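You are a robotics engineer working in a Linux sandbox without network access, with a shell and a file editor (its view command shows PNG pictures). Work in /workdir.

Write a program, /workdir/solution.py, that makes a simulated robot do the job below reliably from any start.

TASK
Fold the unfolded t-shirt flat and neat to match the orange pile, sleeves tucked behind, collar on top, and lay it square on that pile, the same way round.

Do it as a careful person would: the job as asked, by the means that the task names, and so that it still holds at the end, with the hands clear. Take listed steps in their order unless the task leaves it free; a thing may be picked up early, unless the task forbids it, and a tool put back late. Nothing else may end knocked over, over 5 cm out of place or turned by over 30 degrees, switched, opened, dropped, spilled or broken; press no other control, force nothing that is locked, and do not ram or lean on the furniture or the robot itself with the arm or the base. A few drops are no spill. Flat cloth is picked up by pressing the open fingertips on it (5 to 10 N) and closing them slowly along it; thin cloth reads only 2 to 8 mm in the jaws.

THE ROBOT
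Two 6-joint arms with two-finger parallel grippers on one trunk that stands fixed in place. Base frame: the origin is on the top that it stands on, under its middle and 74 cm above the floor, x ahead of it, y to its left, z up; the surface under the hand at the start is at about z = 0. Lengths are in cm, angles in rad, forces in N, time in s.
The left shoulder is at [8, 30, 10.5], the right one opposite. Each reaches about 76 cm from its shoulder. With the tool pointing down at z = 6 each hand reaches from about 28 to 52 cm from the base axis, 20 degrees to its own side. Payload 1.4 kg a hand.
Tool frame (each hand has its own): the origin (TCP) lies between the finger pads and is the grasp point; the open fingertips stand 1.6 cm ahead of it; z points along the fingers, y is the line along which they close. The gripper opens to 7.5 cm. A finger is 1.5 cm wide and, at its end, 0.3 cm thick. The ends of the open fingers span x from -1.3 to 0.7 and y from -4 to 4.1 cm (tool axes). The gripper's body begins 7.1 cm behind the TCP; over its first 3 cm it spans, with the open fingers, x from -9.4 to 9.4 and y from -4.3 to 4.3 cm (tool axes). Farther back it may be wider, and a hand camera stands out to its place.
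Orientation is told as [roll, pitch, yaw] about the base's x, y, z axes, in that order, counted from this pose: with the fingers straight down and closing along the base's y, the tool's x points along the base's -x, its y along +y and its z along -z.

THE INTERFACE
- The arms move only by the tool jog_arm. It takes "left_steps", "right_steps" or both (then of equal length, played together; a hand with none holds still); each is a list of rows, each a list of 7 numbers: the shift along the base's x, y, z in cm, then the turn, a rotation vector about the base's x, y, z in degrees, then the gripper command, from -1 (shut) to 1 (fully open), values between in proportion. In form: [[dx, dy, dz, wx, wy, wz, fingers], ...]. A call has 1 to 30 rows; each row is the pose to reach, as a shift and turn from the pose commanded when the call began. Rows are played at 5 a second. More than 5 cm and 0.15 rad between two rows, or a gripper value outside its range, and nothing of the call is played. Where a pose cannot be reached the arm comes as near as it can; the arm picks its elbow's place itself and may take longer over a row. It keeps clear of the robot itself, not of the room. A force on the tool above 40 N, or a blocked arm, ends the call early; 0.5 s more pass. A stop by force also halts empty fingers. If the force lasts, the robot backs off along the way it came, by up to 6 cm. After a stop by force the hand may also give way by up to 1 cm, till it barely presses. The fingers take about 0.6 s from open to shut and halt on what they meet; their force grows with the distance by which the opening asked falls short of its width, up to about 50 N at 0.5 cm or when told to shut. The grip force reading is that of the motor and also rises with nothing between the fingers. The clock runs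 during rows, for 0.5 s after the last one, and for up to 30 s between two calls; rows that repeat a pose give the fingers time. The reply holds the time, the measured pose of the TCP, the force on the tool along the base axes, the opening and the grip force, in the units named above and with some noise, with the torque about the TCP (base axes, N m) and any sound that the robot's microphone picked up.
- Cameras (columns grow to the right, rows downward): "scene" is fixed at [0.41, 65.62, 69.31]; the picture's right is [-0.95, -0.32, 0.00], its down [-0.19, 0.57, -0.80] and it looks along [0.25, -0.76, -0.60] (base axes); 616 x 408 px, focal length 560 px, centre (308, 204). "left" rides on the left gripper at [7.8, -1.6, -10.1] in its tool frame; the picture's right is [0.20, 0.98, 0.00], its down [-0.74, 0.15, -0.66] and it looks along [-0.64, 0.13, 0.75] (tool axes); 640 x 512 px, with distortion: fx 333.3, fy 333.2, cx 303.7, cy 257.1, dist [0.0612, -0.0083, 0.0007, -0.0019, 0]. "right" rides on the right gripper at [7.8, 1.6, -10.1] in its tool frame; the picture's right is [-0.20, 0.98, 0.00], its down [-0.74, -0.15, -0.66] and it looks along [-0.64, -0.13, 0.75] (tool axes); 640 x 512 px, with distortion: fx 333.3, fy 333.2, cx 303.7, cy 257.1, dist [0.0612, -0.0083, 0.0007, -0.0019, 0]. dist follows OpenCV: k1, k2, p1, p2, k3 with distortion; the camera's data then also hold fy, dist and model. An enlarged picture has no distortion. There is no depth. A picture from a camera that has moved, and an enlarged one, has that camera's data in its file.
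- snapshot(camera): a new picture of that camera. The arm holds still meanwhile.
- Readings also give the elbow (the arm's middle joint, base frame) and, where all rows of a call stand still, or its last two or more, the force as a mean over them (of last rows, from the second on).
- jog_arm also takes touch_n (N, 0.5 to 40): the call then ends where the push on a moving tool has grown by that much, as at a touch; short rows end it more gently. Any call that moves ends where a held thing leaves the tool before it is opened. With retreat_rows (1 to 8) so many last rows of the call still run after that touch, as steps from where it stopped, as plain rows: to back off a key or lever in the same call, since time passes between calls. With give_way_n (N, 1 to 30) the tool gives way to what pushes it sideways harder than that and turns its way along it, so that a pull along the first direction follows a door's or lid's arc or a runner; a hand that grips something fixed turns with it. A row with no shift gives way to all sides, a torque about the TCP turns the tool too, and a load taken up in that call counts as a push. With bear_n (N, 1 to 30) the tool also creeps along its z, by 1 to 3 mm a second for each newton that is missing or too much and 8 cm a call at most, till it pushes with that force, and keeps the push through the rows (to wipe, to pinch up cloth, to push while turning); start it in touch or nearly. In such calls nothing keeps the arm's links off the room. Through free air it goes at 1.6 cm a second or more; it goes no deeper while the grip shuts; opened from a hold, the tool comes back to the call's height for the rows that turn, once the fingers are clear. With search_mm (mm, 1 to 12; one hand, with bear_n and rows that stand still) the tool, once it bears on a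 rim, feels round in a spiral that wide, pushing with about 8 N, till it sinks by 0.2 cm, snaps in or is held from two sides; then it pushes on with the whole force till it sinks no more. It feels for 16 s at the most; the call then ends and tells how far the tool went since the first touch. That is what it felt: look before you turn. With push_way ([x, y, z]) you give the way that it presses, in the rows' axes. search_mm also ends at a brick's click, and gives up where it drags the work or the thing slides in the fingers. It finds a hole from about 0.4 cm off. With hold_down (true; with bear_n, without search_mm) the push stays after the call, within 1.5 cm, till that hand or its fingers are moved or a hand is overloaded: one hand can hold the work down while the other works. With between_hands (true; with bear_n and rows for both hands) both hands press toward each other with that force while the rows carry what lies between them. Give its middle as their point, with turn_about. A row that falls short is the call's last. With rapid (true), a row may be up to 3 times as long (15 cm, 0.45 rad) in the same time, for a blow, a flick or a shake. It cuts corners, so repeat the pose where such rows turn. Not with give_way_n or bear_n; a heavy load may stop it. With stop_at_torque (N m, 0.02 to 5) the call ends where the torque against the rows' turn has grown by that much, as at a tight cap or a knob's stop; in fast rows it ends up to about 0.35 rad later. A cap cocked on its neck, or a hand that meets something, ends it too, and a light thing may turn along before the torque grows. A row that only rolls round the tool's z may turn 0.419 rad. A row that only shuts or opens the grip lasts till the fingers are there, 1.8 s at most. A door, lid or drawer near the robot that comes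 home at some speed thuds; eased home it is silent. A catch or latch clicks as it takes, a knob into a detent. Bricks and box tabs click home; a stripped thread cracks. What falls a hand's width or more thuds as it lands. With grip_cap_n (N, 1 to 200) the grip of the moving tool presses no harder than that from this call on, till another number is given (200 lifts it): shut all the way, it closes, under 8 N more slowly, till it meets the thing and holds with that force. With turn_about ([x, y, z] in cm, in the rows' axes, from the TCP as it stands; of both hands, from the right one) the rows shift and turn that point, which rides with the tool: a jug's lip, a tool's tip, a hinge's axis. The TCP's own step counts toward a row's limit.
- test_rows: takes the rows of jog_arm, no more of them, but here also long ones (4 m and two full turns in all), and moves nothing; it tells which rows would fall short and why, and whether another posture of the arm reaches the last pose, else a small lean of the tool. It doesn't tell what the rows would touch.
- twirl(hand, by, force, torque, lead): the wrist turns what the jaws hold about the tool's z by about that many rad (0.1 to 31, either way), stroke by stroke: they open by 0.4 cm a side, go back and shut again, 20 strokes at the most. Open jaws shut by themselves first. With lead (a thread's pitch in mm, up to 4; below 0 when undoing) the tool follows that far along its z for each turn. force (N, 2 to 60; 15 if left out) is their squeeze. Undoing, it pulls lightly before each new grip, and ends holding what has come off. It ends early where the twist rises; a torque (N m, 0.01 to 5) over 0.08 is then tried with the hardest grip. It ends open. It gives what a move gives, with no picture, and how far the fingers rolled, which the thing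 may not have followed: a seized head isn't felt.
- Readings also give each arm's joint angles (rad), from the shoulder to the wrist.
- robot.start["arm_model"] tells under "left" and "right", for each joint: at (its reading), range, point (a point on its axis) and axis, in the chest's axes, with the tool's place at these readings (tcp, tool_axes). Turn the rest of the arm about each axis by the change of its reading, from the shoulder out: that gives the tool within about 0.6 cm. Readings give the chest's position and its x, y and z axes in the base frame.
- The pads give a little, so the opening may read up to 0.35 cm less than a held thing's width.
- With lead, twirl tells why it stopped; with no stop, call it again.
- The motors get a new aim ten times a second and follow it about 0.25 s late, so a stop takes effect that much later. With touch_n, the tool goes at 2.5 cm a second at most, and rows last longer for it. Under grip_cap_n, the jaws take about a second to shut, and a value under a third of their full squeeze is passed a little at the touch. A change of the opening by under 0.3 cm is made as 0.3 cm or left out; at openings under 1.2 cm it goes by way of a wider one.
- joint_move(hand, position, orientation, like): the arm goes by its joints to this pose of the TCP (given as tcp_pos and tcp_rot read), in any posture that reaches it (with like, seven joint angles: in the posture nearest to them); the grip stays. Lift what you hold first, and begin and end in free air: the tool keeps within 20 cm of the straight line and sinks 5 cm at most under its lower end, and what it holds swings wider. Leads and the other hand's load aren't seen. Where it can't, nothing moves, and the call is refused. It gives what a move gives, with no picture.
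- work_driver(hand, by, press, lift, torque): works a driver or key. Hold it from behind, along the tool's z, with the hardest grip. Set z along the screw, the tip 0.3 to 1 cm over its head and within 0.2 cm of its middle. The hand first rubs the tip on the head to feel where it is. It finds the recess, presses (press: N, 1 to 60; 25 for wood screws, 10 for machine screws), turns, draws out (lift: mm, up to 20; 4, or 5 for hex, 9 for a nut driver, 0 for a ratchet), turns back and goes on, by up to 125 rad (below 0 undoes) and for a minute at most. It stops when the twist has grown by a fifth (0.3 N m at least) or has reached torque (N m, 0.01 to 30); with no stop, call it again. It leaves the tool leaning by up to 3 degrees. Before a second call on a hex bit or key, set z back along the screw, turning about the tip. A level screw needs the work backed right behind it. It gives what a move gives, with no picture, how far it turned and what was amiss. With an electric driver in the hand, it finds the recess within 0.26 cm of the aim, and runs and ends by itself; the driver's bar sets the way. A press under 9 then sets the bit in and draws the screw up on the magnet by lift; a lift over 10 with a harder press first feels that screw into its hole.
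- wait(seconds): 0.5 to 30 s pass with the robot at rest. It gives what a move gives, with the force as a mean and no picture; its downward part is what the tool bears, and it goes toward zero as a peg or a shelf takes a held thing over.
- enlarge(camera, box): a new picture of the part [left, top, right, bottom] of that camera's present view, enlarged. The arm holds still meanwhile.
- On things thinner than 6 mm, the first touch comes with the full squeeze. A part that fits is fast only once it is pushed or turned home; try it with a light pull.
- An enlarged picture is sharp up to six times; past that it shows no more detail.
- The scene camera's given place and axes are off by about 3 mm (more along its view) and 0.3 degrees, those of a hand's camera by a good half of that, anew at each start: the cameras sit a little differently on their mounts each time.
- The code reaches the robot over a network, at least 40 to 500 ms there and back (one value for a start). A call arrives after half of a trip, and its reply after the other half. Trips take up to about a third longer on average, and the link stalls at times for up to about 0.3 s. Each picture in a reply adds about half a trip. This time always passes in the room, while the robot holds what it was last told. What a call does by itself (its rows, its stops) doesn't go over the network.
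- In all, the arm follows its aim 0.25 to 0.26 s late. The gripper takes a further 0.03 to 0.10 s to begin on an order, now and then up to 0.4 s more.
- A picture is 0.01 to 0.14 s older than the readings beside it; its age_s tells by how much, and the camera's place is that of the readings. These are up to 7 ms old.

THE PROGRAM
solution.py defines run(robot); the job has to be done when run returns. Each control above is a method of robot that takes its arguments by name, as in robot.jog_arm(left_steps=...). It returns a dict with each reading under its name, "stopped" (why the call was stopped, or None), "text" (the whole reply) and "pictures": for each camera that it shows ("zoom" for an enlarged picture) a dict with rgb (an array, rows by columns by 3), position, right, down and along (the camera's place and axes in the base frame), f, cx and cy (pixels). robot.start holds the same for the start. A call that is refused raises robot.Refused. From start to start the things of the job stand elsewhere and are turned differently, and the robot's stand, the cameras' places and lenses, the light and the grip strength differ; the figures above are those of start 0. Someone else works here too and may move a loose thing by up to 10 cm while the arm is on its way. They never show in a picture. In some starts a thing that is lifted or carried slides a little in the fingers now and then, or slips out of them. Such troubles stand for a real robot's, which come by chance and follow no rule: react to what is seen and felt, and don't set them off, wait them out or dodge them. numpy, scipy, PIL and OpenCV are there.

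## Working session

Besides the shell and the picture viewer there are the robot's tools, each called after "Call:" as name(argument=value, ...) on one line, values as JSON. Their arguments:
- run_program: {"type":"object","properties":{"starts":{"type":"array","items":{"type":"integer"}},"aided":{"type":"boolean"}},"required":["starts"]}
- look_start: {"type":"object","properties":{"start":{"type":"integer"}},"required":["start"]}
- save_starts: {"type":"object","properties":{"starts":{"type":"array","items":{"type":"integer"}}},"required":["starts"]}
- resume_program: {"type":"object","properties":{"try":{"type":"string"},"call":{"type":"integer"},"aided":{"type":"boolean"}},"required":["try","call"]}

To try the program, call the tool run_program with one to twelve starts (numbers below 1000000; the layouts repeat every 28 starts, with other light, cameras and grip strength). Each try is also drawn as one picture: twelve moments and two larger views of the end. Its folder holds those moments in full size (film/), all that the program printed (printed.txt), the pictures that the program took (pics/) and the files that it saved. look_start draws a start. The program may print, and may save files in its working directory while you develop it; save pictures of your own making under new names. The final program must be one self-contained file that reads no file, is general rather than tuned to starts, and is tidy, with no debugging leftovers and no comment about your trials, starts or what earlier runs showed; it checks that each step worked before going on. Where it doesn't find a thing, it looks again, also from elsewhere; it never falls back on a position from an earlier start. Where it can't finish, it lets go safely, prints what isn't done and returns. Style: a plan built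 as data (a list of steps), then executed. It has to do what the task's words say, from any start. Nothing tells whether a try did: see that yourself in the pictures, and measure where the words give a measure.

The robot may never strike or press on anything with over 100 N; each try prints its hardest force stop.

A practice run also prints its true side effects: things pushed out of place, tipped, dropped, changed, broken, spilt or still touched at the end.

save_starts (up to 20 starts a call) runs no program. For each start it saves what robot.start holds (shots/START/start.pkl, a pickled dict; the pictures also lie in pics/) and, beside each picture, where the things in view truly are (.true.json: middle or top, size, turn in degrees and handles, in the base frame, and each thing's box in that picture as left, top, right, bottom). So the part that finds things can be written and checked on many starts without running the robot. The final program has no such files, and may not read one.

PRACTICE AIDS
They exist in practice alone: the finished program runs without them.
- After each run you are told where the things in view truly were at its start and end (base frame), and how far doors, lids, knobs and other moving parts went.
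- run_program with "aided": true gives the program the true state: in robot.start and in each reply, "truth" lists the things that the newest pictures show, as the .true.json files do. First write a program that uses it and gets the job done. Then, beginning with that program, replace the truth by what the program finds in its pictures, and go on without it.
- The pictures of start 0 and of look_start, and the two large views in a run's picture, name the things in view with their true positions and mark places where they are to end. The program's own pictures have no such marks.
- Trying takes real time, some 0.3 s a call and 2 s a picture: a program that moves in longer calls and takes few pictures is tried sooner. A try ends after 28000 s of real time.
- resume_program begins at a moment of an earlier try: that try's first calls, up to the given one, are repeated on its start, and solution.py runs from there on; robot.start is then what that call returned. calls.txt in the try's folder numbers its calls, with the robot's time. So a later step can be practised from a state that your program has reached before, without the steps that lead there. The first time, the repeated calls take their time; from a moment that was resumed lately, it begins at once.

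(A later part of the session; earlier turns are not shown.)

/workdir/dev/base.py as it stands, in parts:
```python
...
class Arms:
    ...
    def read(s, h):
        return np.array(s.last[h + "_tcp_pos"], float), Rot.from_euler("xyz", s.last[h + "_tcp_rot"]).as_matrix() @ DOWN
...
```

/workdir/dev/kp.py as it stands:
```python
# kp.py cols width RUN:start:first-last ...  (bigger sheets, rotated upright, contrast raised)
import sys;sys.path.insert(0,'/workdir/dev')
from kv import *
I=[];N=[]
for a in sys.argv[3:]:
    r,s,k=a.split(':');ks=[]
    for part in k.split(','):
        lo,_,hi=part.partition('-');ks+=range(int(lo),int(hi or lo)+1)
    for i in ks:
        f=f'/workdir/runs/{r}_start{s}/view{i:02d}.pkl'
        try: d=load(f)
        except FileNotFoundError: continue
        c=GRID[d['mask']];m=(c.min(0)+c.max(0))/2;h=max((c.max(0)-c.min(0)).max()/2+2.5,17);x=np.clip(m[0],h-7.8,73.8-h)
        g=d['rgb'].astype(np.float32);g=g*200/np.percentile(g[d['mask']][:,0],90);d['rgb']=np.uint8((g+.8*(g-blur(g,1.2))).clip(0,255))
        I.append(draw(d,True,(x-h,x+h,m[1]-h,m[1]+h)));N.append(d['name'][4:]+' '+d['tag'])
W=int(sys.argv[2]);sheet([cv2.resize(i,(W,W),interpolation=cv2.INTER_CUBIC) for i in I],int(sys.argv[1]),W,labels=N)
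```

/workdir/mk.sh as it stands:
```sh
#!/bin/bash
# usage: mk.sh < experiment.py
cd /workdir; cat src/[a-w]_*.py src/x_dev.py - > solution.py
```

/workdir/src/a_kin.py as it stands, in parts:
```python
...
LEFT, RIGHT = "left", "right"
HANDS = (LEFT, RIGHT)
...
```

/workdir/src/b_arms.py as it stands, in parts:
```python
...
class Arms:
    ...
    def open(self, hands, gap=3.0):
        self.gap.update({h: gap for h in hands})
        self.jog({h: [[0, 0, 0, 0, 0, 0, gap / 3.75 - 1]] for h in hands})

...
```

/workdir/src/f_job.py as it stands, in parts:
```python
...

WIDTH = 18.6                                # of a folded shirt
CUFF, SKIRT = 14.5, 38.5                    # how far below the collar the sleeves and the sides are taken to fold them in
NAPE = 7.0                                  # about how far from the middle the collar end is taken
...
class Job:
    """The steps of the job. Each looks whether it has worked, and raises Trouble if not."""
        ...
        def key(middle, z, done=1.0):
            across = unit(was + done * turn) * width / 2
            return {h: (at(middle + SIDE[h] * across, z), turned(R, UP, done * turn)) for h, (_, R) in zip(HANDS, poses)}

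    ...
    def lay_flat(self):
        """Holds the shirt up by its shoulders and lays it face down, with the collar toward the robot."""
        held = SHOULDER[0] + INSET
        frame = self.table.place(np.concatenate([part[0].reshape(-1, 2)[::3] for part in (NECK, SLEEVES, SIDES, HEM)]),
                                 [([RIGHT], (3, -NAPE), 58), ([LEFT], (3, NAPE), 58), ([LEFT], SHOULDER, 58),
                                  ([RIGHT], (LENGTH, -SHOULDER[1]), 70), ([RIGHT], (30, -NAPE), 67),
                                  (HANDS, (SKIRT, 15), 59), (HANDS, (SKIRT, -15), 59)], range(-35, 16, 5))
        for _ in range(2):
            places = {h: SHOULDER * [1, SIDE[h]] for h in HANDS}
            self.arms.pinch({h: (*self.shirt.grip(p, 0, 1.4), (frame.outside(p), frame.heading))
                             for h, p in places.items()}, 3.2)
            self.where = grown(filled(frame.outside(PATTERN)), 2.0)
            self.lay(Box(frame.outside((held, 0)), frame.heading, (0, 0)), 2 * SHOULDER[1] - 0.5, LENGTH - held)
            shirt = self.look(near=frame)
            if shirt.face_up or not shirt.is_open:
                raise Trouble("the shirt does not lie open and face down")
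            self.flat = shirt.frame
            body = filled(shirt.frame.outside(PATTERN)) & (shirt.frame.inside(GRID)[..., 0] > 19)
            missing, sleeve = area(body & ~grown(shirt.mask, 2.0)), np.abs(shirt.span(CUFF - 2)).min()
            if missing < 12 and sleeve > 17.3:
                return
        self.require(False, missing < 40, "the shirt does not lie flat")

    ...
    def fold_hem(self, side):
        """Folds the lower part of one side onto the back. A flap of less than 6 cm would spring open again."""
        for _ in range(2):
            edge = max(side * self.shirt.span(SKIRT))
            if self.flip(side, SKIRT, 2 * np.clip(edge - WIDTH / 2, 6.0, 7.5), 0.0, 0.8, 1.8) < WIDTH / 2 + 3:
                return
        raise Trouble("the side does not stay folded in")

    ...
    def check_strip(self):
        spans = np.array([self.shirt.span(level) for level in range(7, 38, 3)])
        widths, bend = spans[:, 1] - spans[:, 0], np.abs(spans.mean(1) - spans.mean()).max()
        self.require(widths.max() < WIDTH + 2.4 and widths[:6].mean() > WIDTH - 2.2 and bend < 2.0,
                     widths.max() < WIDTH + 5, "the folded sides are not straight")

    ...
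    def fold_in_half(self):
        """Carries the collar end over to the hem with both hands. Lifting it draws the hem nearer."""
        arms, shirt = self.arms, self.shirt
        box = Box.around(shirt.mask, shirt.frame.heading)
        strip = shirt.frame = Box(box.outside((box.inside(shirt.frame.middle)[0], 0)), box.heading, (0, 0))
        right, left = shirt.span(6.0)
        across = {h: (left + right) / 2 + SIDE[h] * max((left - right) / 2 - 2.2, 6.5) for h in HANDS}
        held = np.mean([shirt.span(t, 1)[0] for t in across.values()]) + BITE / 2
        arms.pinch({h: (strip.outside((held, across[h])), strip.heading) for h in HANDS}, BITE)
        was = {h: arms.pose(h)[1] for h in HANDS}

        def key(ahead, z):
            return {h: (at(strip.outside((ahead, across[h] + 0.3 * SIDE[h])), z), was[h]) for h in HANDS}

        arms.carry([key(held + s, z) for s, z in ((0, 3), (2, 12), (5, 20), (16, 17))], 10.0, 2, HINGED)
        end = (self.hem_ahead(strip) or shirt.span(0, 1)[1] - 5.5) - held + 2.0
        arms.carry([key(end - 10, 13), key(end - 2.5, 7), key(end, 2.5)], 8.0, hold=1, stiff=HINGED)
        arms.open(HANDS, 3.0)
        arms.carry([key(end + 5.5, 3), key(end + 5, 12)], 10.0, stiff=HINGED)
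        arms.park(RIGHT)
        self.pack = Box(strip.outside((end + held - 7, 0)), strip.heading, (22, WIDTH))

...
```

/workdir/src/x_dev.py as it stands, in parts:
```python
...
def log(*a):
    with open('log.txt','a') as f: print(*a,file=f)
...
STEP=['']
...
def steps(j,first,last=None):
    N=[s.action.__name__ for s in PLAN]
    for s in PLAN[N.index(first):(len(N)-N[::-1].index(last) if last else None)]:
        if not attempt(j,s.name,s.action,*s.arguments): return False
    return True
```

```bash
cd /workdir; python dev/kp.py 5 360 052:10:2-20; grep -v "^t=" runs/052_start10/log.txt | grep -v "align\|KEEP" | cut -c1-200|head -50
```

```text
   fit [32.4 38.8] -51 [0.99 0.98] [0.97 0.94] [0.76 0.64] [0.05 0.85] [0.   0.25] up False open True 1092
(array([57.70434439, 43.97552999]), -136.9230477412255)
STEP lay_flat () 254.3
   fit [23.9 29.1] -10 [1.   0.99] [0.93 0.94] [0.66 0.68] [0.63 0.87] [0.78 0.7 ] up False open True 1377
   spans [[-17.2, -24.1, -22.7, -15.5, -15.6, -15.6, -15.6], [16.7, 22.3, 20.5, 15.4, 15.2, 15.0, 14.8]]
STEP fold_hem (1,) 304.0
   fit [24.3 29.5] -11 [0.99 0.99] [0.98 0.93] [0.46 0.64] [0.01 0.79] [0.4 0.7] up False open True 1255
   spans [[-17.6, -24.6, -22.8, -15.7, -15.6, -15.3, -15.2], [14.7, 20.8, 21.4, 13.3, 10.9, 9.2, 7.8]]
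STEP fold_sleeve (1, False) 342.8
   fit [24.1 29.4] -11 [0.98 0.99] [0.66 0.9 ] [0.   0.61] [0.   0.87] [0.38 0.72] up False open True 1108
   spans [[-17.6, -24.6, -23.0, -15.8, -15.7, -15.5, -15.4], [9.2, 9.3, 9.4, 9.9, 9.9, 9.3, 7.7]]
STEP fold_hem (-1,) 367.3
   fit [24.3 28.9] -10 [0.99 0.99] [0.7  0.99] [0.   0.42] [0.   0.11] [0.41 0.45] up False open True 966
   spans [[-14.6, -20.0, -21.3, -16.4, -11.2, -10.4, -9.2], [9.4, 9.8, 9.9, 10.3, 10.3, 9.8, 8.5]]
STEP fold_sleeve (-1, True) 391.0
   fit [24.4 28.7] -9 [0.99 1.  ] [0.68 0.44] [0. 0.] [0. 0.] [0.35 0.59] up False open False 786
   spans [[-8.6, -9.5, -9.5, -9.8, -10.3, -11.1, -10.1], [9.3, 9.5, 9.5, 9.8, 9.5, 8.8, 7.4]]
STEP check_strip () 422.8
STEP fold_in_half () 422.8
   hem 36.599999999999966
STEP check_pack () 456.3
   stack [56.9 22. ] -5 [21.3 21.4] fill 0.89 print 31 [-1.8 -0.5] rel [ 42.8 -25.1]
TROUBLE check_pack Trouble('the folded shirt is wrong in its size') line ['require']
```

View /tmp/m.png

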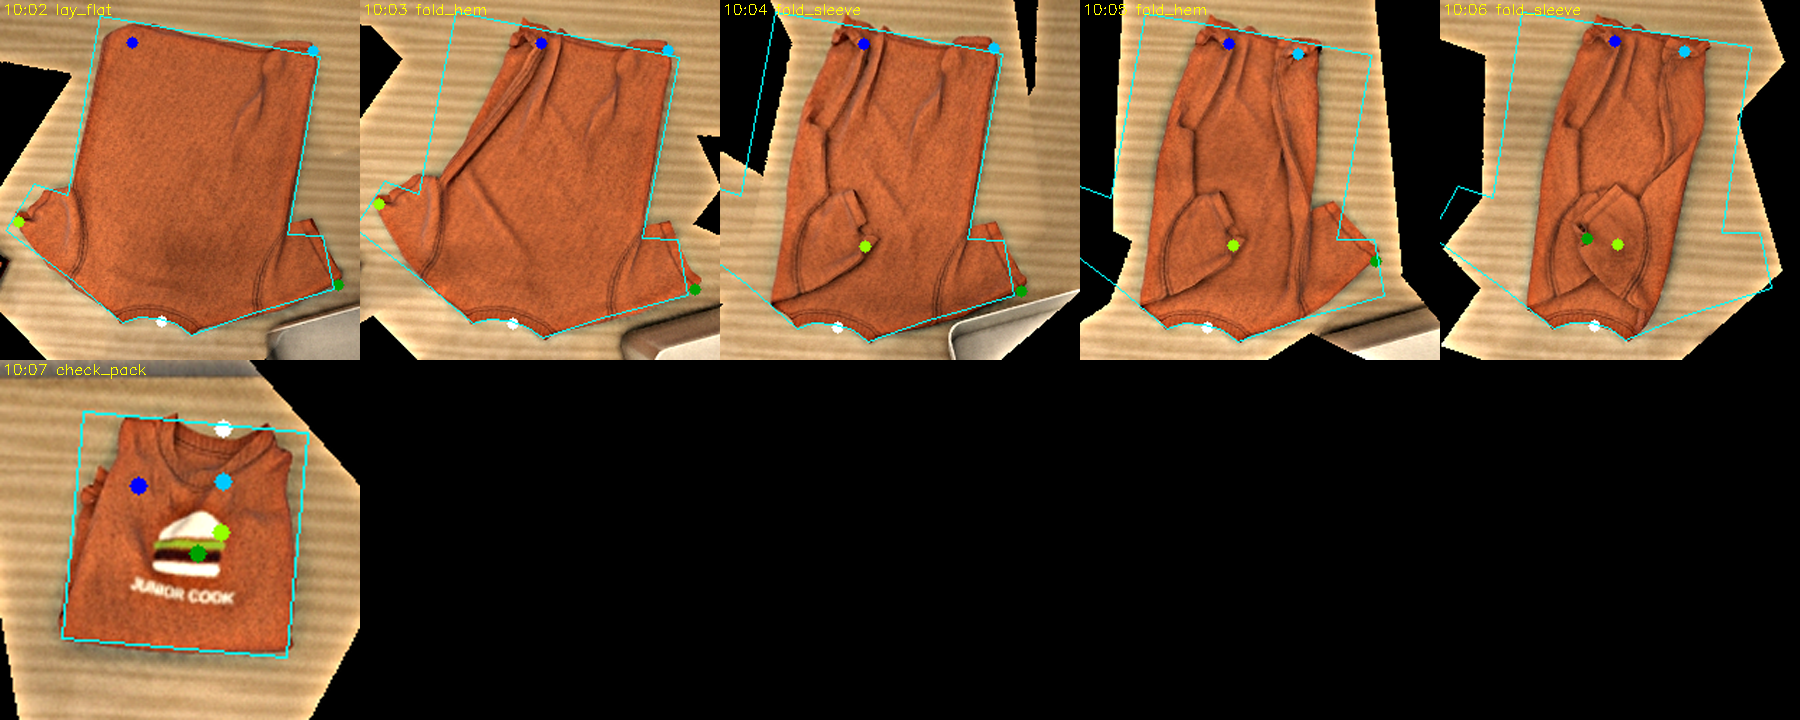

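```bash
cd /workdir
python - <<'E'
s=open('src/f_job.py').read()
s=s.replace("WIDTH = 18.6                                # of a folded shirt","WIDTH = 17.4                                # to which the sides are folded in; the last fold spreads them again")
s=s.replace("CUFF, SKIRT = 14.5, 38.5 ","CUFF, SKIRT = 15.0, 33.0 ").replace("np.clip(edge - WIDTH / 2, 6.0, 7.5)","np.clip(edge - WIDTH / 2, 6.3, 7.5)")
s=s.replace("[key(end + 5.5, 3), key(end + 5, 12)]","[key(end + 4.5, 3), key(end + 4, 12)]")
s=s.replace("widths.max() < WIDTH + 2.4 and widths[:6].mean() > WIDTH - 2.2","widths.max() < WIDTH + 3 and widths[:6].mean() > WIDTH - 1.7")
s=s.replace("(HANDS, (SKIRT, 15), 59), (HANDS, (SKIRT, -15), 59)]","([LEFT], (SKIRT, 15), 56), (HANDS, (SKIRT, -15), 56)]")
open('src/f_job.py','w').write(s)
E
cat > /tmp/e6.py <<'E'
LATEST=900
_run=run
_req=Job.require
def require(self,good,passable,trouble):
    if STEP[0]=='lay_flat' or not passable: return _req(self,good,passable,trouble)
    if not good: log('   WOULD REJECT',trouble);print('would reject',trouble)
Job.require=require
def run(robot):
    global SKIRT
    SKIRT=(31.0,34.5)[int(robot.start['pictures']['scene']['rgb'].sum())%2];log('SKIRT',SKIRT)
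    _run(robot)
E
./mk.sh < /tmp/e6.py; python -c "import solution"
```

```text
(no output)
```

Call:
run_program(starts=[31,34,36,37,39,40,42,43,44,46,47,52], aided=true)

```text
start 31: the program ran to its end; ended at 988 s after 345 calls; force stops 2, the hardest at 55 N; side effects: none; picture: runs/053_start31/film.png
truly, at the start (base frame, cm): orange t-shirt middle [18.7, -3.0, 3.9], its own corners (two of the hem, then the upper outer ends) [[22.4, 1.0, 0.5], [19.7, -4.9, 0.6], [17.7, -11.6, 0.5], [17.1, 4.8, 0.5]], the middle of its top edge [17.3, -8.4, 4.5], 18% lying open; red napkin middle [43.3, -31.1, 2.0], its own corners [[35.5, -36.4, 2.3], [51.3, -37.0, 0.7], [51.2, -24.7, 0.5], [35.8, -24.8, 1.0]], 24% lying open; napkin tub middle [43.3, -24.5, 3.0], turned -90.0 degrees; green napkin middle [43.4, -17.8, 2.0], its own corners [[36.3, -26.6, 0.6], [50.9, -25.8, 0.6], [51.2, -12.2, 0.7], [35.4, -12.8, 0.5]], 27% lying open; laundry tub middle [19.2, -3.1, 3.5], turned -110.0 degrees
truly, at the end (base frame, cm): orange t-shirt middle [45.9, 13.0, 0.9], its own corners (two of the hem, then the upper outer ends) [[70.8, 21.6, 1.4], [59.0, -3.4, 0.2], [36.5, -1.9, 0.9], [41.8, 35.3, 0.9]], the middle of its top edge [33.2, 15.0, 0.2], 73% lying open; red napkin middle [43.3, -31.1, 2.0], its own corners [[35.5, -36.4, 2.3], [51.3, -37.0, 0.7], [51.2, -24.7, 0.5], [35.8, -24.8, 1.0]], 24% lying open; napkin tub middle [43.3, -24.5, 3.0], turned -90.0 degrees; green napkin middle [43.4, -17.8, 2.0], its own corners [[36.3, -26.6, 0.6], [50.9, -25.8, 0.6], [51.2, -12.2, 0.7], [35.4, -12.8, 0.5]], 27% lying open; laundry tub middle [18.9, -1.3, 3.5], turned -105.0 degrees
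386 s, fold it in half: the pinch caught nothing
584 s, lay it flat, face down: the shirt does not lie open and face down
739 s, spread it by its ends: the shirt did not fall open
841 s, spread it by its ends: the shirt lies face up
985 s, lay it flat, face down: the shirt does not lie open and face down
Not done: lay it flat, face down; fold the left side in; fold the left sleeve in; fold the right side in; fold the right sleeve in; check that the sides are straight; fold it in half; check that it is neat; find the pile; lay it on the pile; square it on the pile

start 34: the program ran to its end; ended at 903 s after 284 calls; force stops 0; side effects: none; picture: runs/053_start34/film.png
truly, at the start (base frame, cm): orange t-shirt middle [20.3, -3.6, 3.9], its own corners (two of the hem, then the upper outer ends) [[21.1, 1.9, 0.5], [22.2, -4.6, 0.6], [24.3, -11.2, 0.5], [14.6, 2.0, 0.5]], the middle of its top edge [22.2, -8.7, 4.5], 17% lying open; red napkin middle [43.3, -31.1, 2.0], its own corners [[35.5, -36.4, 2.3], [51.3, -37.0, 0.7], [51.2, -24.7, 0.5], [35.8, -24.8, 1.0]], 24% lying open; napkin tub middle [43.3, -24.5, 3.0], turned -90.0 degrees; green napkin middle [43.4, -17.8, 2.0], its own corners [[36.3, -26.6, 0.6], [50.9, -25.8, 0.6], [51.2, -12.2, 0.7], [35.4, -12.8, 0.5]], 27% lying open; laundry tub middle [20.8, -3.4, 3.5], turned -76.0 degrees
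truly, at the end (base frame, cm): orange t-shirt middle [40.6, 26.7, 0.9], its own corners (two of the hem, then the upper outer ends) [[66.1, 34.2, 1.3], [51.9, 11.1, 0.2], [23.4, 17.1, 0.7], [36.7, 50.7, 1.0]], the middle of its top edge [32.9, 29.7, 0.2], 72% lying open; red napkin middle [43.3, -31.1, 2.0], its own corners [[35.5, -36.4, 2.3], [51.3, -37.0, 0.7], [51.2, -24.7, 0.5], [35.8, -24.8, 1.0]], 24% lying open; napkin tub middle [43.3, -24.5, 3.0], turned -90.0 degrees; green napkin middle [43.4, -17.8, 2.0], its own corners [[36.3, -26.6, 0.6], [50.9, -25.8, 0.6], [51.2, -12.2, 0.7], [35.4, -12.8, 0.5]], 27% lying open; laundry tub middle [20.8, -3.4, 3.5], turned -76.0 degrees
355 s, lay it flat, face down: the shirt does not lie open and face down
536 s, lay it flat, face down: the shirt does not lie open and face down
710 s, spread it by its ends: the shirt lies face up
899 s, lay it flat, face down: the shirt does not lie open and face down
Not done: lay it flat, face down; fold the left side in; fold the left sleeve in; fold the right side in; fold the right sleeve in; check that the sides are straight; fold it in half; check that it is neat; find the pile; lay it on the pile; square it on the pile

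start 36: the program ran to its end; ended at 957 s after 321 calls; force stops 0; side effects: tee tub was pushed out of place; picture: runs/053_start36/film.png
truly, at the start (base frame, cm): orange t-shirt middle [19.2, -1.1, 3.9], its own corners (two of the hem, then the upper outer ends) [[20.5, 4.3, 0.5], [21.1, -2.2, 0.6], [22.6, -9.0, 0.5], [14.1, 5.0, 0.5]], the middle of its top edge [20.7, -6.4, 4.5], 17% lying open; red napkin middle [43.3, -31.1, 2.0], its own corners [[35.5, -36.4, 2.3], [51.3, -37.0, 0.7], [51.2, -24.7, 0.5], [35.8, -24.8, 1.0]], 24% lying open; napkin tub middle [43.3, -24.5, 3.0], turned -90.0 degrees; green napkin middle [43.4, -17.8, 2.0], its own corners [[36.3, -26.6, 0.6], [50.9, -25.8, 0.6], [51.2, -12.2, 0.7], [35.4, -12.8, 0.5]], 27% lying open; laundry tub middle [19.7, -0.9, 3.5], turned -81.0 degrees
truly, at the end (base frame, cm): orange t-shirt middle [43.3, 24.2, 1.0], its own corners (two of the hem, then the upper outer ends) [[49.2, 18.2, 0.2], [57.9, 46.0, 1.8], [24.7, 39.2, 0.5], [43.7, -0.1, 1.4]], the middle of its top edge [32.5, 16.1, 3.1], 61% lying open; red napkin middle [43.5, -31.4, 2.0], its own corners [[35.7, -36.8, 2.3], [51.5, -37.3, 0.7], [51.4, -25.0, 0.5], [35.9, -25.1, 1.0]], 26% lying open; napkin tub middle [43.5, -24.9, 3.0], turned -90.0 degrees; green napkin middle [43.5, -18.1, 2.0], its own corners [[36.5, -27.0, 0.6], [51.0, -26.1, 0.6], [51.4, -12.5, 0.7], [35.5, -13.2, 0.5]], 27% lying open; folded orange t-shirt middle [18.2, 73.9, 3.1], turned -88.0 degrees; folded orange t-shirt middle [19.2, 74.4, 1.0], turned -91.0 degrees; laundry tub middle [19.0, 13.1, 3.5], turned -116.0 degrees
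302 s, lay it flat, face down: the pinch caught nothing
417 s, lay it flat, face down: the place to pinch is out of reach
520 s, spread it by its ends: the shirt did not fall open
725 s, lay it flat, face down: the shirt does not lie open and face down
871 s, spread it by its ends: the shirt did not fall open
953 s, spread it by its ends: the shirt did not fall open
Not done: spread it by its ends; lay it flat, face down; fold the left side in; fold the left sleeve in; fold the right side in; fold the right sleeve in; check that the sides are straight; fold it in half; check that it is neat; find the pile; lay it on the pile; square it on the pile

start 37: the program ran to its end; ended at 775 s after 263 calls; force stops 0; side effects: none; picture: runs/053_start37/film.png
truly, at the start (base frame, cm): orange t-shirt middle [20.4, -12.6, 3.9], its own corners (two of the hem, then the upper outer ends) [[22.9, -7.7, 0.5], [21.9, -14.1, 0.6], [21.8, -21.1, 0.5], [16.8, -5.5, 0.5]], the middle of its top edge [20.6, -18.1, 4.5], 17% lying open; green napkin middle [43.4, -27.8, 2.0], its own corners [[36.3, -36.6, 0.6], [50.9, -35.8, 0.6], [51.2, -22.2, 0.7], [35.4, -22.8, 0.5]], 27% lying open; napkin tub middle [43.3, -34.5, 3.0], turned -90.0 degrees; red napkin middle [43.3, -41.1, 2.0], its own corners [[35.5, -46.4, 2.3], [51.3, -47.0, 0.7], [51.2, -34.7, 0.5], [35.8, -34.8, 1.0]], 24% lying open; laundry tub middle [20.9, -12.5, 3.5], turned -95.0 degrees
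truly, at the end (base frame, cm): orange t-shirt middle [19.3, 52.6, 5.5], its own corners (two of the hem, then the upper outer ends) [[27.3, 52.1, 4.9], [25.9, 46.1, 5.1], [21.8, 53.5, 5.5], [17.9, 50.8, 5.3]], the middle of its top edge [31.4, 51.5, 3.7], 27% lying open; folded orange t-shirt middle [19.3, 52.9, 3.1], turned -104.0 degrees; napkin tub middle [43.3, -34.5, 3.0], turned -90.0 degrees; red napkin middle [43.3, -41.1, 2.0], its own corners [[35.5, -46.4, 2.3], [51.3, -47.0, 0.7], [51.2, -34.7, 0.5], [35.8, -34.8, 1.0]], 24% lying open; green napkin middle [43.4, -27.8, 2.0], its own corners [[36.3, -36.6, 0.6], [50.9, -35.8, 0.6], [51.2, -22.2, 0.7], [35.4, -22.8, 0.5]], 27% lying open; laundry tub middle [20.9, -12.5, 3.5], turned -95.0 degrees
425 s, lay it flat, face down: the shirt does not lie flat
The shirt, 22.5 by 17.9 cm, lies 1.1 cm from the middle of the pile of 21.9 by 17.9 cm and overhangs it by 2.5 cm at most.

start 39: the program ran to its end; ended at 517 s after 173 calls; force stops 0; side effects: none; picture: runs/053_start39/film.png
truly, at the start (base frame, cm): orange t-shirt middle [18.5, -4.9, 3.9], its own corners (two of the hem, then the upper outer ends) [[20.1, 0.4, 0.5], [20.2, -6.2, 0.6], [21.3, -13.0, 0.5], [13.8, 1.6, 0.5]], the middle of its top edge [19.6, -10.2, 4.5], 17% lying open; red napkin middle [43.3, -31.1, 2.0], its own corners [[35.5, -36.4, 2.3], [51.3, -37.0, 0.7], [51.2, -24.7, 0.5], [35.8, -24.8, 1.0]], 24% lying open; napkin tub middle [43.3, -24.5, 3.0], turned -90.0 degrees; green napkin middle [43.4, -17.8, 2.0], its own corners [[36.3, -26.6, 0.6], [50.9, -25.8, 0.6], [51.2, -12.2, 0.7], [35.4, -12.8, 0.5]], 27% lying open; laundry tub middle [19.0, -4.7, 3.5], turned -85.0 degrees
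truly, at the end (base frame, cm): orange t-shirt middle [17.7, 72.8, 5.4], its own corners (two of the hem, then the upper outer ends) [[21.2, 84.3, 4.4], [19.5, 62.3, 1.2], [18.9, 73.7, 4.6], [19.5, 68.0, 5.7]], the middle of its top edge [29.0, 71.8, 4.3], 29% lying open; red napkin middle [43.3, -31.1, 2.0], its own corners [[35.5, -36.4, 2.3], [51.3, -37.0, 0.7], [51.2, -24.7, 0.5], [35.8, -24.8, 1.0]], 24% lying open; napkin tub middle [43.3, -24.5, 3.0], turned -90.0 degrees; green napkin middle [43.4, -17.8, 2.0], its own corners [[36.3, -26.6, 0.6], [50.9, -25.8, 0.6], [51.2, -12.2, 0.7], [35.4, -12.8, 0.5]], 27% lying open; laundry tub middle [19.0, -4.7, 3.5], turned -85.0 degrees; folded orange t-shirt middle [19.1, 73.4, 3.1], turned -88.0 degrees; folded orange t-shirt middle [20.2, 73.8, 1.0], turned -91.0 degrees
would reject the folded sides are not straight
would reject the folded shirt is wrong in its shape
would reject the shirt on the pile is wrong in its place
The shirt, 20.4 by 20.6 cm, lies 0.7 cm from the middle of the pile of 21.2 by 17.6 cm and overhangs it by 3.5 cm at most.
Not done: the shirt on the pile is still wrong in its place

start 40: the program ran to its end; ended at 587 s after 200 calls; force stops 0; side effects: none; picture: runs/053_start40/film.png
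truly, at the start (base frame, cm): orange t-shirt middle [19.9, -4.1, 3.9], its own corners (two of the hem, then the upper outer ends) [[23.1, 0.4, 0.5], [21.2, -5.8, 0.6], [20.2, -12.7, 0.5], [17.4, 3.4, 0.5]], the middle of its top edge [19.3, -9.6, 4.5], 17% lying open; red napkin middle [43.3, -31.1, 2.0], its own corners [[35.5, -36.4, 2.3], [51.3, -37.0, 0.7], [51.2, -24.7, 0.5], [35.8, -24.8, 1.0]], 24% lying open; napkin tub middle [43.3, -24.5, 3.0], turned -90.0 degrees; green napkin middle [43.4, -17.8, 2.0], its own corners [[36.3, -26.6, 0.6], [50.9, -25.8, 0.6], [51.2, -12.2, 0.7], [35.4, -12.8, 0.5]], 27% lying open; laundry tub middle [20.5, -4.1, 3.5], turned -103.0 degrees
truly, at the end (base frame, cm): orange t-shirt middle [17.7, 68.8, 5.5], its own corners (two of the hem, then the upper outer ends) [[24.2, 67.3, 5.5], [21.1, 62.9, 6.3], [18.6, 72.8, 5.1], [18.0, 65.7, 5.8]], the middle of its top edge [29.4, 69.3, 4.3], 27% lying open; red napkin middle [43.3, -31.1, 2.0], its own corners [[35.5, -36.4, 2.3], [51.3, -37.0, 0.7], [51.2, -24.7, 0.5], [35.8, -24.8, 1.0]], 24% lying open; napkin tub middle [43.3, -24.5, 3.0], turned -90.0 degrees; green napkin middle [43.4, -17.8, 2.0], its own corners [[36.3, -26.6, 0.6], [50.9, -25.8, 0.6], [51.2, -12.2, 0.7], [35.4, -12.8, 0.5]], 27% lying open; laundry tub middle [20.3, -4.3, 3.5], turned -103.0 degrees; folded orange t-shirt middle [18.8, 68.9, 3.1], turned -89.0 degrees; folded orange t-shirt middle [19.9, 69.3, 1.0], turned -91.0 degrees
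272 s, spread it by its ends: the shirt lies face up
The shirt, 20.9 by 18.2 cm, lies 1.0 cm from the middle of the pile of 21.4 by 17.2 cm and overhangs it by 1.8 cm at most.

start 42: the program ran to its end; ended at 881 s after 290 calls; force stops 0; side effects: none; picture: runs/053_start42/film.png
truly, at the start (base frame, cm): orange t-shirt middle [19.9, -7.7, 3.9], its own corners (two of the hem, then the upper outer ends) [[20.8, -2.3, 0.5], [21.8, -8.7, 0.6], [23.8, -15.4, 0.5], [14.4, -1.9, 0.5]], the middle of its top edge [21.7, -12.9, 4.5], 17% lying open; red napkin middle [43.3, -31.1, 2.0], its own corners [[35.5, -36.4, 2.3], [51.3, -37.0, 0.7], [51.2, -24.7, 0.5], [35.8, -24.8, 1.0]], 24% lying open; napkin tub middle [43.3, -24.5, 3.0], turned -90.0 degrees; green napkin middle [43.4, -17.8, 2.0], its own corners [[36.3, -26.6, 0.6], [50.9, -25.8, 0.6], [51.2, -12.2, 0.7], [35.4, -12.8, 0.5]], 27% lying open; laundry tub middle [20.4, -7.5, 3.5], turned -78.0 degrees
truly, at the end (base frame, cm): orange t-shirt middle [17.4, 69.3, 5.5], its own corners (two of the hem, then the upper outer ends) [[24.3, 74.8, 4.7], [22.3, 62.5, 5.7], [20.6, 72.7, 5.5], [15.0, 66.6, 5.5]], the middle of its top edge [28.5, 69.9, 4.3], 27% lying open; red napkin middle [43.3, -31.1, 2.0], its own corners [[35.5, -36.4, 2.3], [51.3, -37.0, 0.7], [51.2, -24.7, 0.5], [35.8, -24.8, 1.0]], 24% lying open; napkin tub middle [43.3, -24.5, 3.0], turned -90.0 degrees; green napkin middle [43.4, -17.8, 2.0], its own corners [[36.3, -26.6, 0.6], [50.9, -25.8, 0.6], [51.2, -12.2, 0.7], [35.4, -12.8, 0.5]], 27% lying open; laundry tub middle [20.3, -7.5, 3.5], turned -77.0 degrees; folded orange t-shirt middle [18.4, 70.4, 3.1], turned -90.0 degrees
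244 s, spread it by its ends: the shirt did not fall open
378 s, lay it flat, face down: the pinch caught nothing
514 s, spread it by its ends: the shirt did not fall open
The shirt, 21.2 by 17.8 cm, lies 1.2 cm from the middle of the pile of 21.3 by 17.0 cm and overhangs it by 2.1 cm at most.

start 43: the program ran to its end; ended at 970 s after 302 calls; force stops 0; side effects: none; picture: runs/053_start43/film.png
truly, at the start (base frame, cm): orange t-shirt middle [21.8, -26.8, 3.9], its own corners (two of the hem, then the upper outer ends) [[23.5, -21.6, 0.5], [23.6, -28.1, 0.6], [24.6, -35.0, 0.5], [17.2, -20.4, 0.5]], the middle of its top edge [22.9, -32.2, 4.5], 17% lying open; green napkin middle [43.4, -37.8, 2.0], its own corners [[36.3, -46.6, 0.6], [50.9, -45.8, 0.6], [51.2, -32.2, 0.7], [35.4, -32.8, 0.5]], 27% lying open; napkin tub middle [43.3, -44.5, 3.0], turned -90.0 degrees; laundry tub middle [22.3, -26.7, 3.5], turned -86.0 degrees; red napkin middle [43.3, -51.1, 2.0], its own corners [[35.5, -56.4, 2.3], [51.3, -57.0, 0.7], [51.2, -44.7, 0.5], [35.8, -44.8, 1.0]], 24% lying open; folded orange t-shirt middle [19.1, 51.5, 3.1], turned -89.0 degrees; folded orange t-shirt middle [20.1, 51.9, 1.0], turned -92.0 degrees; towel tub middle [43.3, 67.5, 3.0], turned -90.0 degrees; blue tea towel middle [43.7, 67.7, 2.0], its own corners [[51.2, 58.5, 1.2], [47.4, 78.1, 0.5], [35.8, 77.5, 2.2], [35.4, 58.4, 4.4]], 25% lying open
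truly, at the end (base frame, cm): orange t-shirt middle [46.5, 20.3, 0.6], its own corners (two of the hem, then the upper outer ends) [[55.6, -4.6, 2.3], [43.1, 14.4, 0.1], [57.6, 44.8, 0.7], [25.9, 9.5, 1.0]], the middle of its top edge [34.7, 33.7, 0.2], 73% lying open; green napkin middle [43.4, -37.8, 2.0], its own corners [[36.3, -46.6, 0.6], [50.9, -45.8, 0.6], [51.2, -32.2, 0.7], [35.4, -32.8, 0.5]], 27% lying open; laundry tub middle [22.3, -26.7, 3.5], turned -86.0 degrees; napkin tub middle [43.3, -44.5, 3.0], turned -90.0 degrees; red napkin middle [43.3, -51.1, 2.0], its own corners [[35.5, -56.4, 2.3], [51.3, -57.0, 0.7], [51.2, -44.7, 0.5], [35.8, -44.8, 1.0]], 24% lying open
279 s, spread it by its ends: the shirt did not fall open
528 s, fold it in half: the place to pinch is out of reach
665 s, spread it by its ends: the shirt did not fall open
869 s, lay it flat, face down: the shirt does not lie open and face down
965 s, spread it by its ends: the shirt lies face up
Not done: spread it by its ends; lay it flat, face down; fold the left side in; fold the left sleeve in; fold the right side in; fold the right sleeve in; check that the sides are straight; fold it in half; check that it is neat; find the pile; lay it on the pile; square it on the pile

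start 44: the program ran to its end; ended at 707 s after 250 calls; force stops 0; side effects: none; picture: runs/053_start44/film.png
truly, at the start (base frame, cm): orange t-shirt middle [22.8, -19.7, 3.9], its own corners (two of the hem, then the upper outer ends) [[24.3, -14.4, 0.5], [24.5, -20.9, 0.6], [25.7, -27.8, 0.5], [18.0, -13.3, 0.5]], the middle of its top edge [23.9, -25.0, 4.5], 17% lying open; green napkin middle [43.4, -37.8, 2.0], its own corners [[36.3, -46.6, 0.6], [50.9, -45.8, 0.6], [51.2, -32.2, 0.7], [35.4, -32.8, 0.5]], 27% lying open; napkin tub middle [43.3, -44.5, 3.0], turned -90.0 degrees; folded orange t-shirt middle [26.0, 42.2, 3.1], turned -93.0 degrees; folded orange t-shirt middle [27.0, 42.2, 1.0], turned -96.0 degrees; laundry tub middle [23.3, -19.5, 3.5], turned -84.0 degrees; red napkin middle [43.3, -51.1, 2.0], its own corners [[35.5, -56.4, 2.3], [51.3, -57.0, 0.7], [51.2, -44.7, 0.5], [35.8, -44.8, 1.0]], 24% lying open; towel tub middle [43.3, 67.5, 3.0], turned -90.0 degrees; blue tea towel middle [43.7, 67.7, 2.0], its own corners [[51.2, 58.5, 1.2], [47.4, 78.1, 0.5], [35.8, 77.5, 2.2], [35.4, 58.4, 4.4]], 25% lying open
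truly, at the end (base frame, cm): orange t-shirt middle [24.5, 41.6, 5.2], its own corners (two of the hem, then the upper outer ends) [[26.9, 39.9, 5.6], [29.6, 30.8, 3.3], [27.7, 28.4, 2.4], [26.4, 41.8, 6.4]], the middle of its top edge [35.2, 44.6, 4.3], 33% lying open; green napkin middle [43.4, -37.8, 2.0], its own corners [[36.3, -46.6, 0.6], [50.9, -45.8, 0.6], [51.2, -32.2, 0.7], [35.4, -32.8, 0.5]], 27% lying open; napkin tub middle [43.3, -44.5, 3.0], turned -90.0 degrees; laundry tub middle [23.3, -19.5, 3.5], turned -84.0 degrees; red napkin middle [43.3, -51.1, 2.0], its own corners [[35.5, -56.4, 2.3], [51.3, -57.0, 0.7], [51.2, -44.7, 0.5], [35.8, -44.8, 1.0]], 24% lying open; folded orange t-shirt middle [26.0, 42.3, 3.1], turned -93.0 degrees; folded orange t-shirt middle [27.0, 42.2, 1.0], turned -96.0 degrees; blue tea towel middle [43.7, 67.7, 2.0], its own corners [[51.2, 58.5, 1.2], [47.4, 78.1, 0.5], [35.8, 77.5, 2.2], [35.4, 58.4, 4.4]], 25% lying open; towel tub middle [43.3, 67.5, 3.0], turned -90.0 degrees
267 s, lay it flat, face down: the shirt does not lie open and face down
would reject the folded shirt is wrong in its shape
would reject the shirt on the pile is wrong in its size and print and place
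The shirt, 21.2 by 19.8 cm, lies 1.5 cm from the middle of the pile of 20.8 by 17.7 cm and overhangs it by 4.4 cm at most.
Not done: the shirt on the pile is still wrong in its size and print and place

start 46: the program ran to its end; ended at 912 s after 316 calls; force stops 0; side effects: none; picture: runs/053_start46/film.png
truly, at the start (base frame, cm): orange t-shirt middle [21.9, -25.2, 3.9], its own corners (two of the hem, then the upper outer ends) [[23.2, -19.9, 0.5], [23.7, -26.4, 0.6], [25.1, -33.2, 0.5], [16.9, -19.1, 0.5]], the middle of its top edge [23.3, -30.5, 4.5], 17% lying open; green napkin middle [43.4, -37.8, 2.0], its own corners [[36.3, -46.6, 0.6], [50.9, -45.8, 0.6], [51.2, -32.2, 0.7], [35.4, -32.8, 0.5]], 27% lying open; napkin tub middle [43.3, -44.5, 3.0], turned -90.0 degrees; folded orange t-shirt middle [27.1, 41.3, 3.1], turned -90.0 degrees; folded orange t-shirt middle [28.1, 41.6, 1.0], turned -93.0 degrees; laundry tub middle [22.4, -25.1, 3.5], turned -82.0 degrees; red napkin middle [43.3, -51.1, 2.0], its own corners [[35.5, -56.4, 2.3], [51.3, -57.0, 0.7], [51.2, -44.7, 0.5], [35.8, -44.8, 1.0]], 24% lying open; towel tub middle [43.3, 67.5, 3.0], turned -90.0 degrees; blue tea towel middle [43.7, 67.7, 2.0], its own corners [[51.2, 58.5, 1.2], [47.4, 78.1, 0.5], [35.8, 77.5, 2.2], [35.4, 58.4, 4.4]], 25% lying open
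truly, at the end (base frame, cm): orange t-shirt middle [46.1, 5.1, 1.1], its own corners (two of the hem, then the upper outer ends) [[58.4, 30.0, 0.2], [33.3, 16.9, 1.2], [37.5, -12.3, 0.3], [38.1, 5.8, 0.1]], the middle of its top edge [41.9, -11.3, 2.9], 43% lying open; green napkin middle [43.4, -37.8, 2.0], its own corners [[36.3, -46.6, 0.6], [50.9, -45.8, 0.6], [51.2, -32.2, 0.7], [35.4, -32.8, 0.5]], 27% lying open; laundry tub middle [21.7, -27.1, 3.5], turned -82.0 degrees; napkin tub middle [43.3, -44.5, 3.0], turned -90.0 degrees; red napkin middle [43.3, -51.1, 2.0], its own corners [[35.5, -56.4, 2.3], [51.3, -57.0, 0.7], [51.2, -44.7, 0.5], [35.8, -44.8, 1.0]], 24% lying open
272 s, spread it by its ends: the shirt did not fall open
573 s, check that it is neat: the folded shirt is wrong in its shape and print
686 s, spread it by its ends: the shirt lies face up
811 s, spread it by its ends: the shirt lies face up
908 s, spread it by its ends: the shirt did not fall open
Not done: spread it by its ends; lay it flat, face down; fold the left side in; fold the left sleeve in; fold the right side in; fold the right sleeve in; check that the sides are straight; fold it in half; check that it is neat; find the pile; lay it on the pile; square it on the pile

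start 47: the program ran to its end; ended at 967 s after 302 calls; force stops 0; side effects: none; picture: runs/053_start47/film.png
truly, at the start (base frame, cm): orange t-shirt middle [21.2, -3.1, 3.9], its own corners (two of the hem, then the upper outer ends) [[24.0, 1.7, 0.5], [22.6, -4.8, 0.6], [22.1, -11.7, 0.5], [18.1, 4.2, 0.5]], the middle of its top edge [21.1, -8.6, 4.5], 17% lying open; red napkin middle [43.3, -31.1, 2.0], its own corners [[35.5, -36.4, 2.3], [51.3, -37.0, 0.7], [51.2, -24.7, 0.5], [35.8, -24.8, 1.0]], 24% lying open; napkin tub middle [43.3, -24.5, 3.0], turned -90.0 degrees; green napkin middle [43.4, -17.8, 2.0], its own corners [[36.3, -26.6, 0.6], [50.9, -25.8, 0.6], [51.2, -12.2, 0.7], [35.4, -12.8, 0.5]], 27% lying open; laundry tub middle [21.7, -3.1, 3.5], turned -98.0 degrees
truly, at the end (base frame, cm): orange t-shirt middle [46.5, 23.2, 0.5], its own corners (two of the hem, then the upper outer ends) [[71.2, 35.4, 0.8], [66.1, 6.3, 1.2], [34.4, 3.3, 1.9], [40.0, 46.7, 1.0]], the middle of its top edge [29.3, 24.8, 0.2], 88% lying open; red napkin middle [43.3, -31.1, 2.0], its own corners [[35.5, -36.4, 2.3], [51.3, -37.0, 0.7], [51.2, -24.7, 0.5], [35.8, -24.8, 1.0]], 24% lying open; napkin tub middle [43.3, -24.5, 3.0], turned -90.0 degrees; green napkin middle [43.4, -17.8, 2.0], its own corners [[36.3, -26.6, 0.6], [50.9, -25.8, 0.6], [51.2, -12.2, 0.7], [35.4, -12.8, 0.5]], 27% lying open; laundry tub middle [21.7, -4.3, 3.5], turned -98.0 degrees
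286 s, lay it flat, face down: the pinch caught nothing
488 s, spread it by its ends: the shirt lies face up
651 s, spread it by its ends: the shirt did not fall open
799 s, lay it flat, face down: the pinch caught nothing
962 s, lay it flat, face down: the shirt does not lie open and face down
Not done: lay it flat, face down; fold the left side in; fold the left sleeve in; fold the right side in; fold the right sleeve in; check that the sides are straight; fold it in half; check that it is neat; find the pile; lay it on the pile; square it on the pile

start 52: the program ran to its end; ended at 902 s after 304 calls; force stops 0; side effects: none; picture: runs/053_start52/film.png
truly, at the start (base frame, cm): orange t-shirt middle [21.0, -25.3, 3.9], its own corners (two of the hem, then the upper outer ends) [[22.6, -20.0, 0.5], [22.8, -26.6, 0.6], [23.9, -33.5, 0.5], [16.2, -19.0, 0.5]], the middle of its top edge [22.2, -30.7, 4.5], 17% lying open; green napkin middle [43.4, -37.8, 2.0], its own corners [[36.3, -46.6, 0.6], [50.9, -45.8, 0.6], [51.2, -32.2, 0.7], [35.4, -32.8, 0.5]], 27% lying open; napkin tub middle [43.3, -44.5, 3.0], turned -90.0 degrees; laundry tub middle [21.5, -25.2, 3.5], turned -84.0 degrees; red napkin middle [43.3, -51.1, 2.0], its own corners [[35.5, -56.4, 2.3], [51.3, -57.0, 0.7], [51.2, -44.7, 0.5], [35.8, -44.8, 1.0]], 24% lying open; folded orange t-shirt middle [19.0, 53.4, 3.1], turned -91.0 degrees; folded orange t-shirt middle [20.0, 53.6, 1.0], turned -93.0 degrees; towel tub middle [43.3, 67.5, 3.0], turned -90.0 degrees; blue tea towel middle [43.7, 67.7, 2.0], its own corners [[51.2, 58.5, 1.2], [47.4, 78.1, 0.5], [35.8, 77.5, 2.2], [35.4, 58.4, 4.4]], 25% lying open
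truly, at the end (base frame, cm): orange t-shirt middle [40.9, 14.4, 0.7], its own corners (two of the hem, then the upper outer ends) [[66.9, 25.1, 0.4], [56.1, -3.9, 1.2], [24.4, 1.8, 1.1], [35.8, 36.8, 0.6]], the middle of its top edge [24.0, 16.1, 0.2], 81% lying open; green napkin middle [43.4, -37.8, 2.0], its own corners [[36.3, -46.6, 0.6], [50.9, -45.8, 0.6], [51.2, -32.2, 0.7], [35.4, -32.8, 0.5]], 27% lying open; laundry tub middle [21.5, -25.2, 3.5], turned -84.0 degrees; napkin tub middle [43.3, -44.5, 3.0], turned -90.0 degrees; red napkin middle [43.3, -51.1, 2.0], its own corners [[35.5, -56.4, 2.3], [51.3, -57.0, 0.7], [51.2, -44.7, 0.5], [35.8, -44.8, 1.0]], 24% lying open
384 s, fold it in half: the place to pinch is out of reach
608 s, lay it flat, face down: the pinch caught nothing
711 s, spread it by its ends: the shirt did not fall open
898 s, lay it flat, face down: the shirt does not lie flat
Not done: lay it flat, face down; fold the left side in; fold the left sleeve in; fold the right side in; fold the right sleeve in; check that the sides are straight; fold it in half; check that it is neat; find the pile; lay it on the pile; square it on the pile
```

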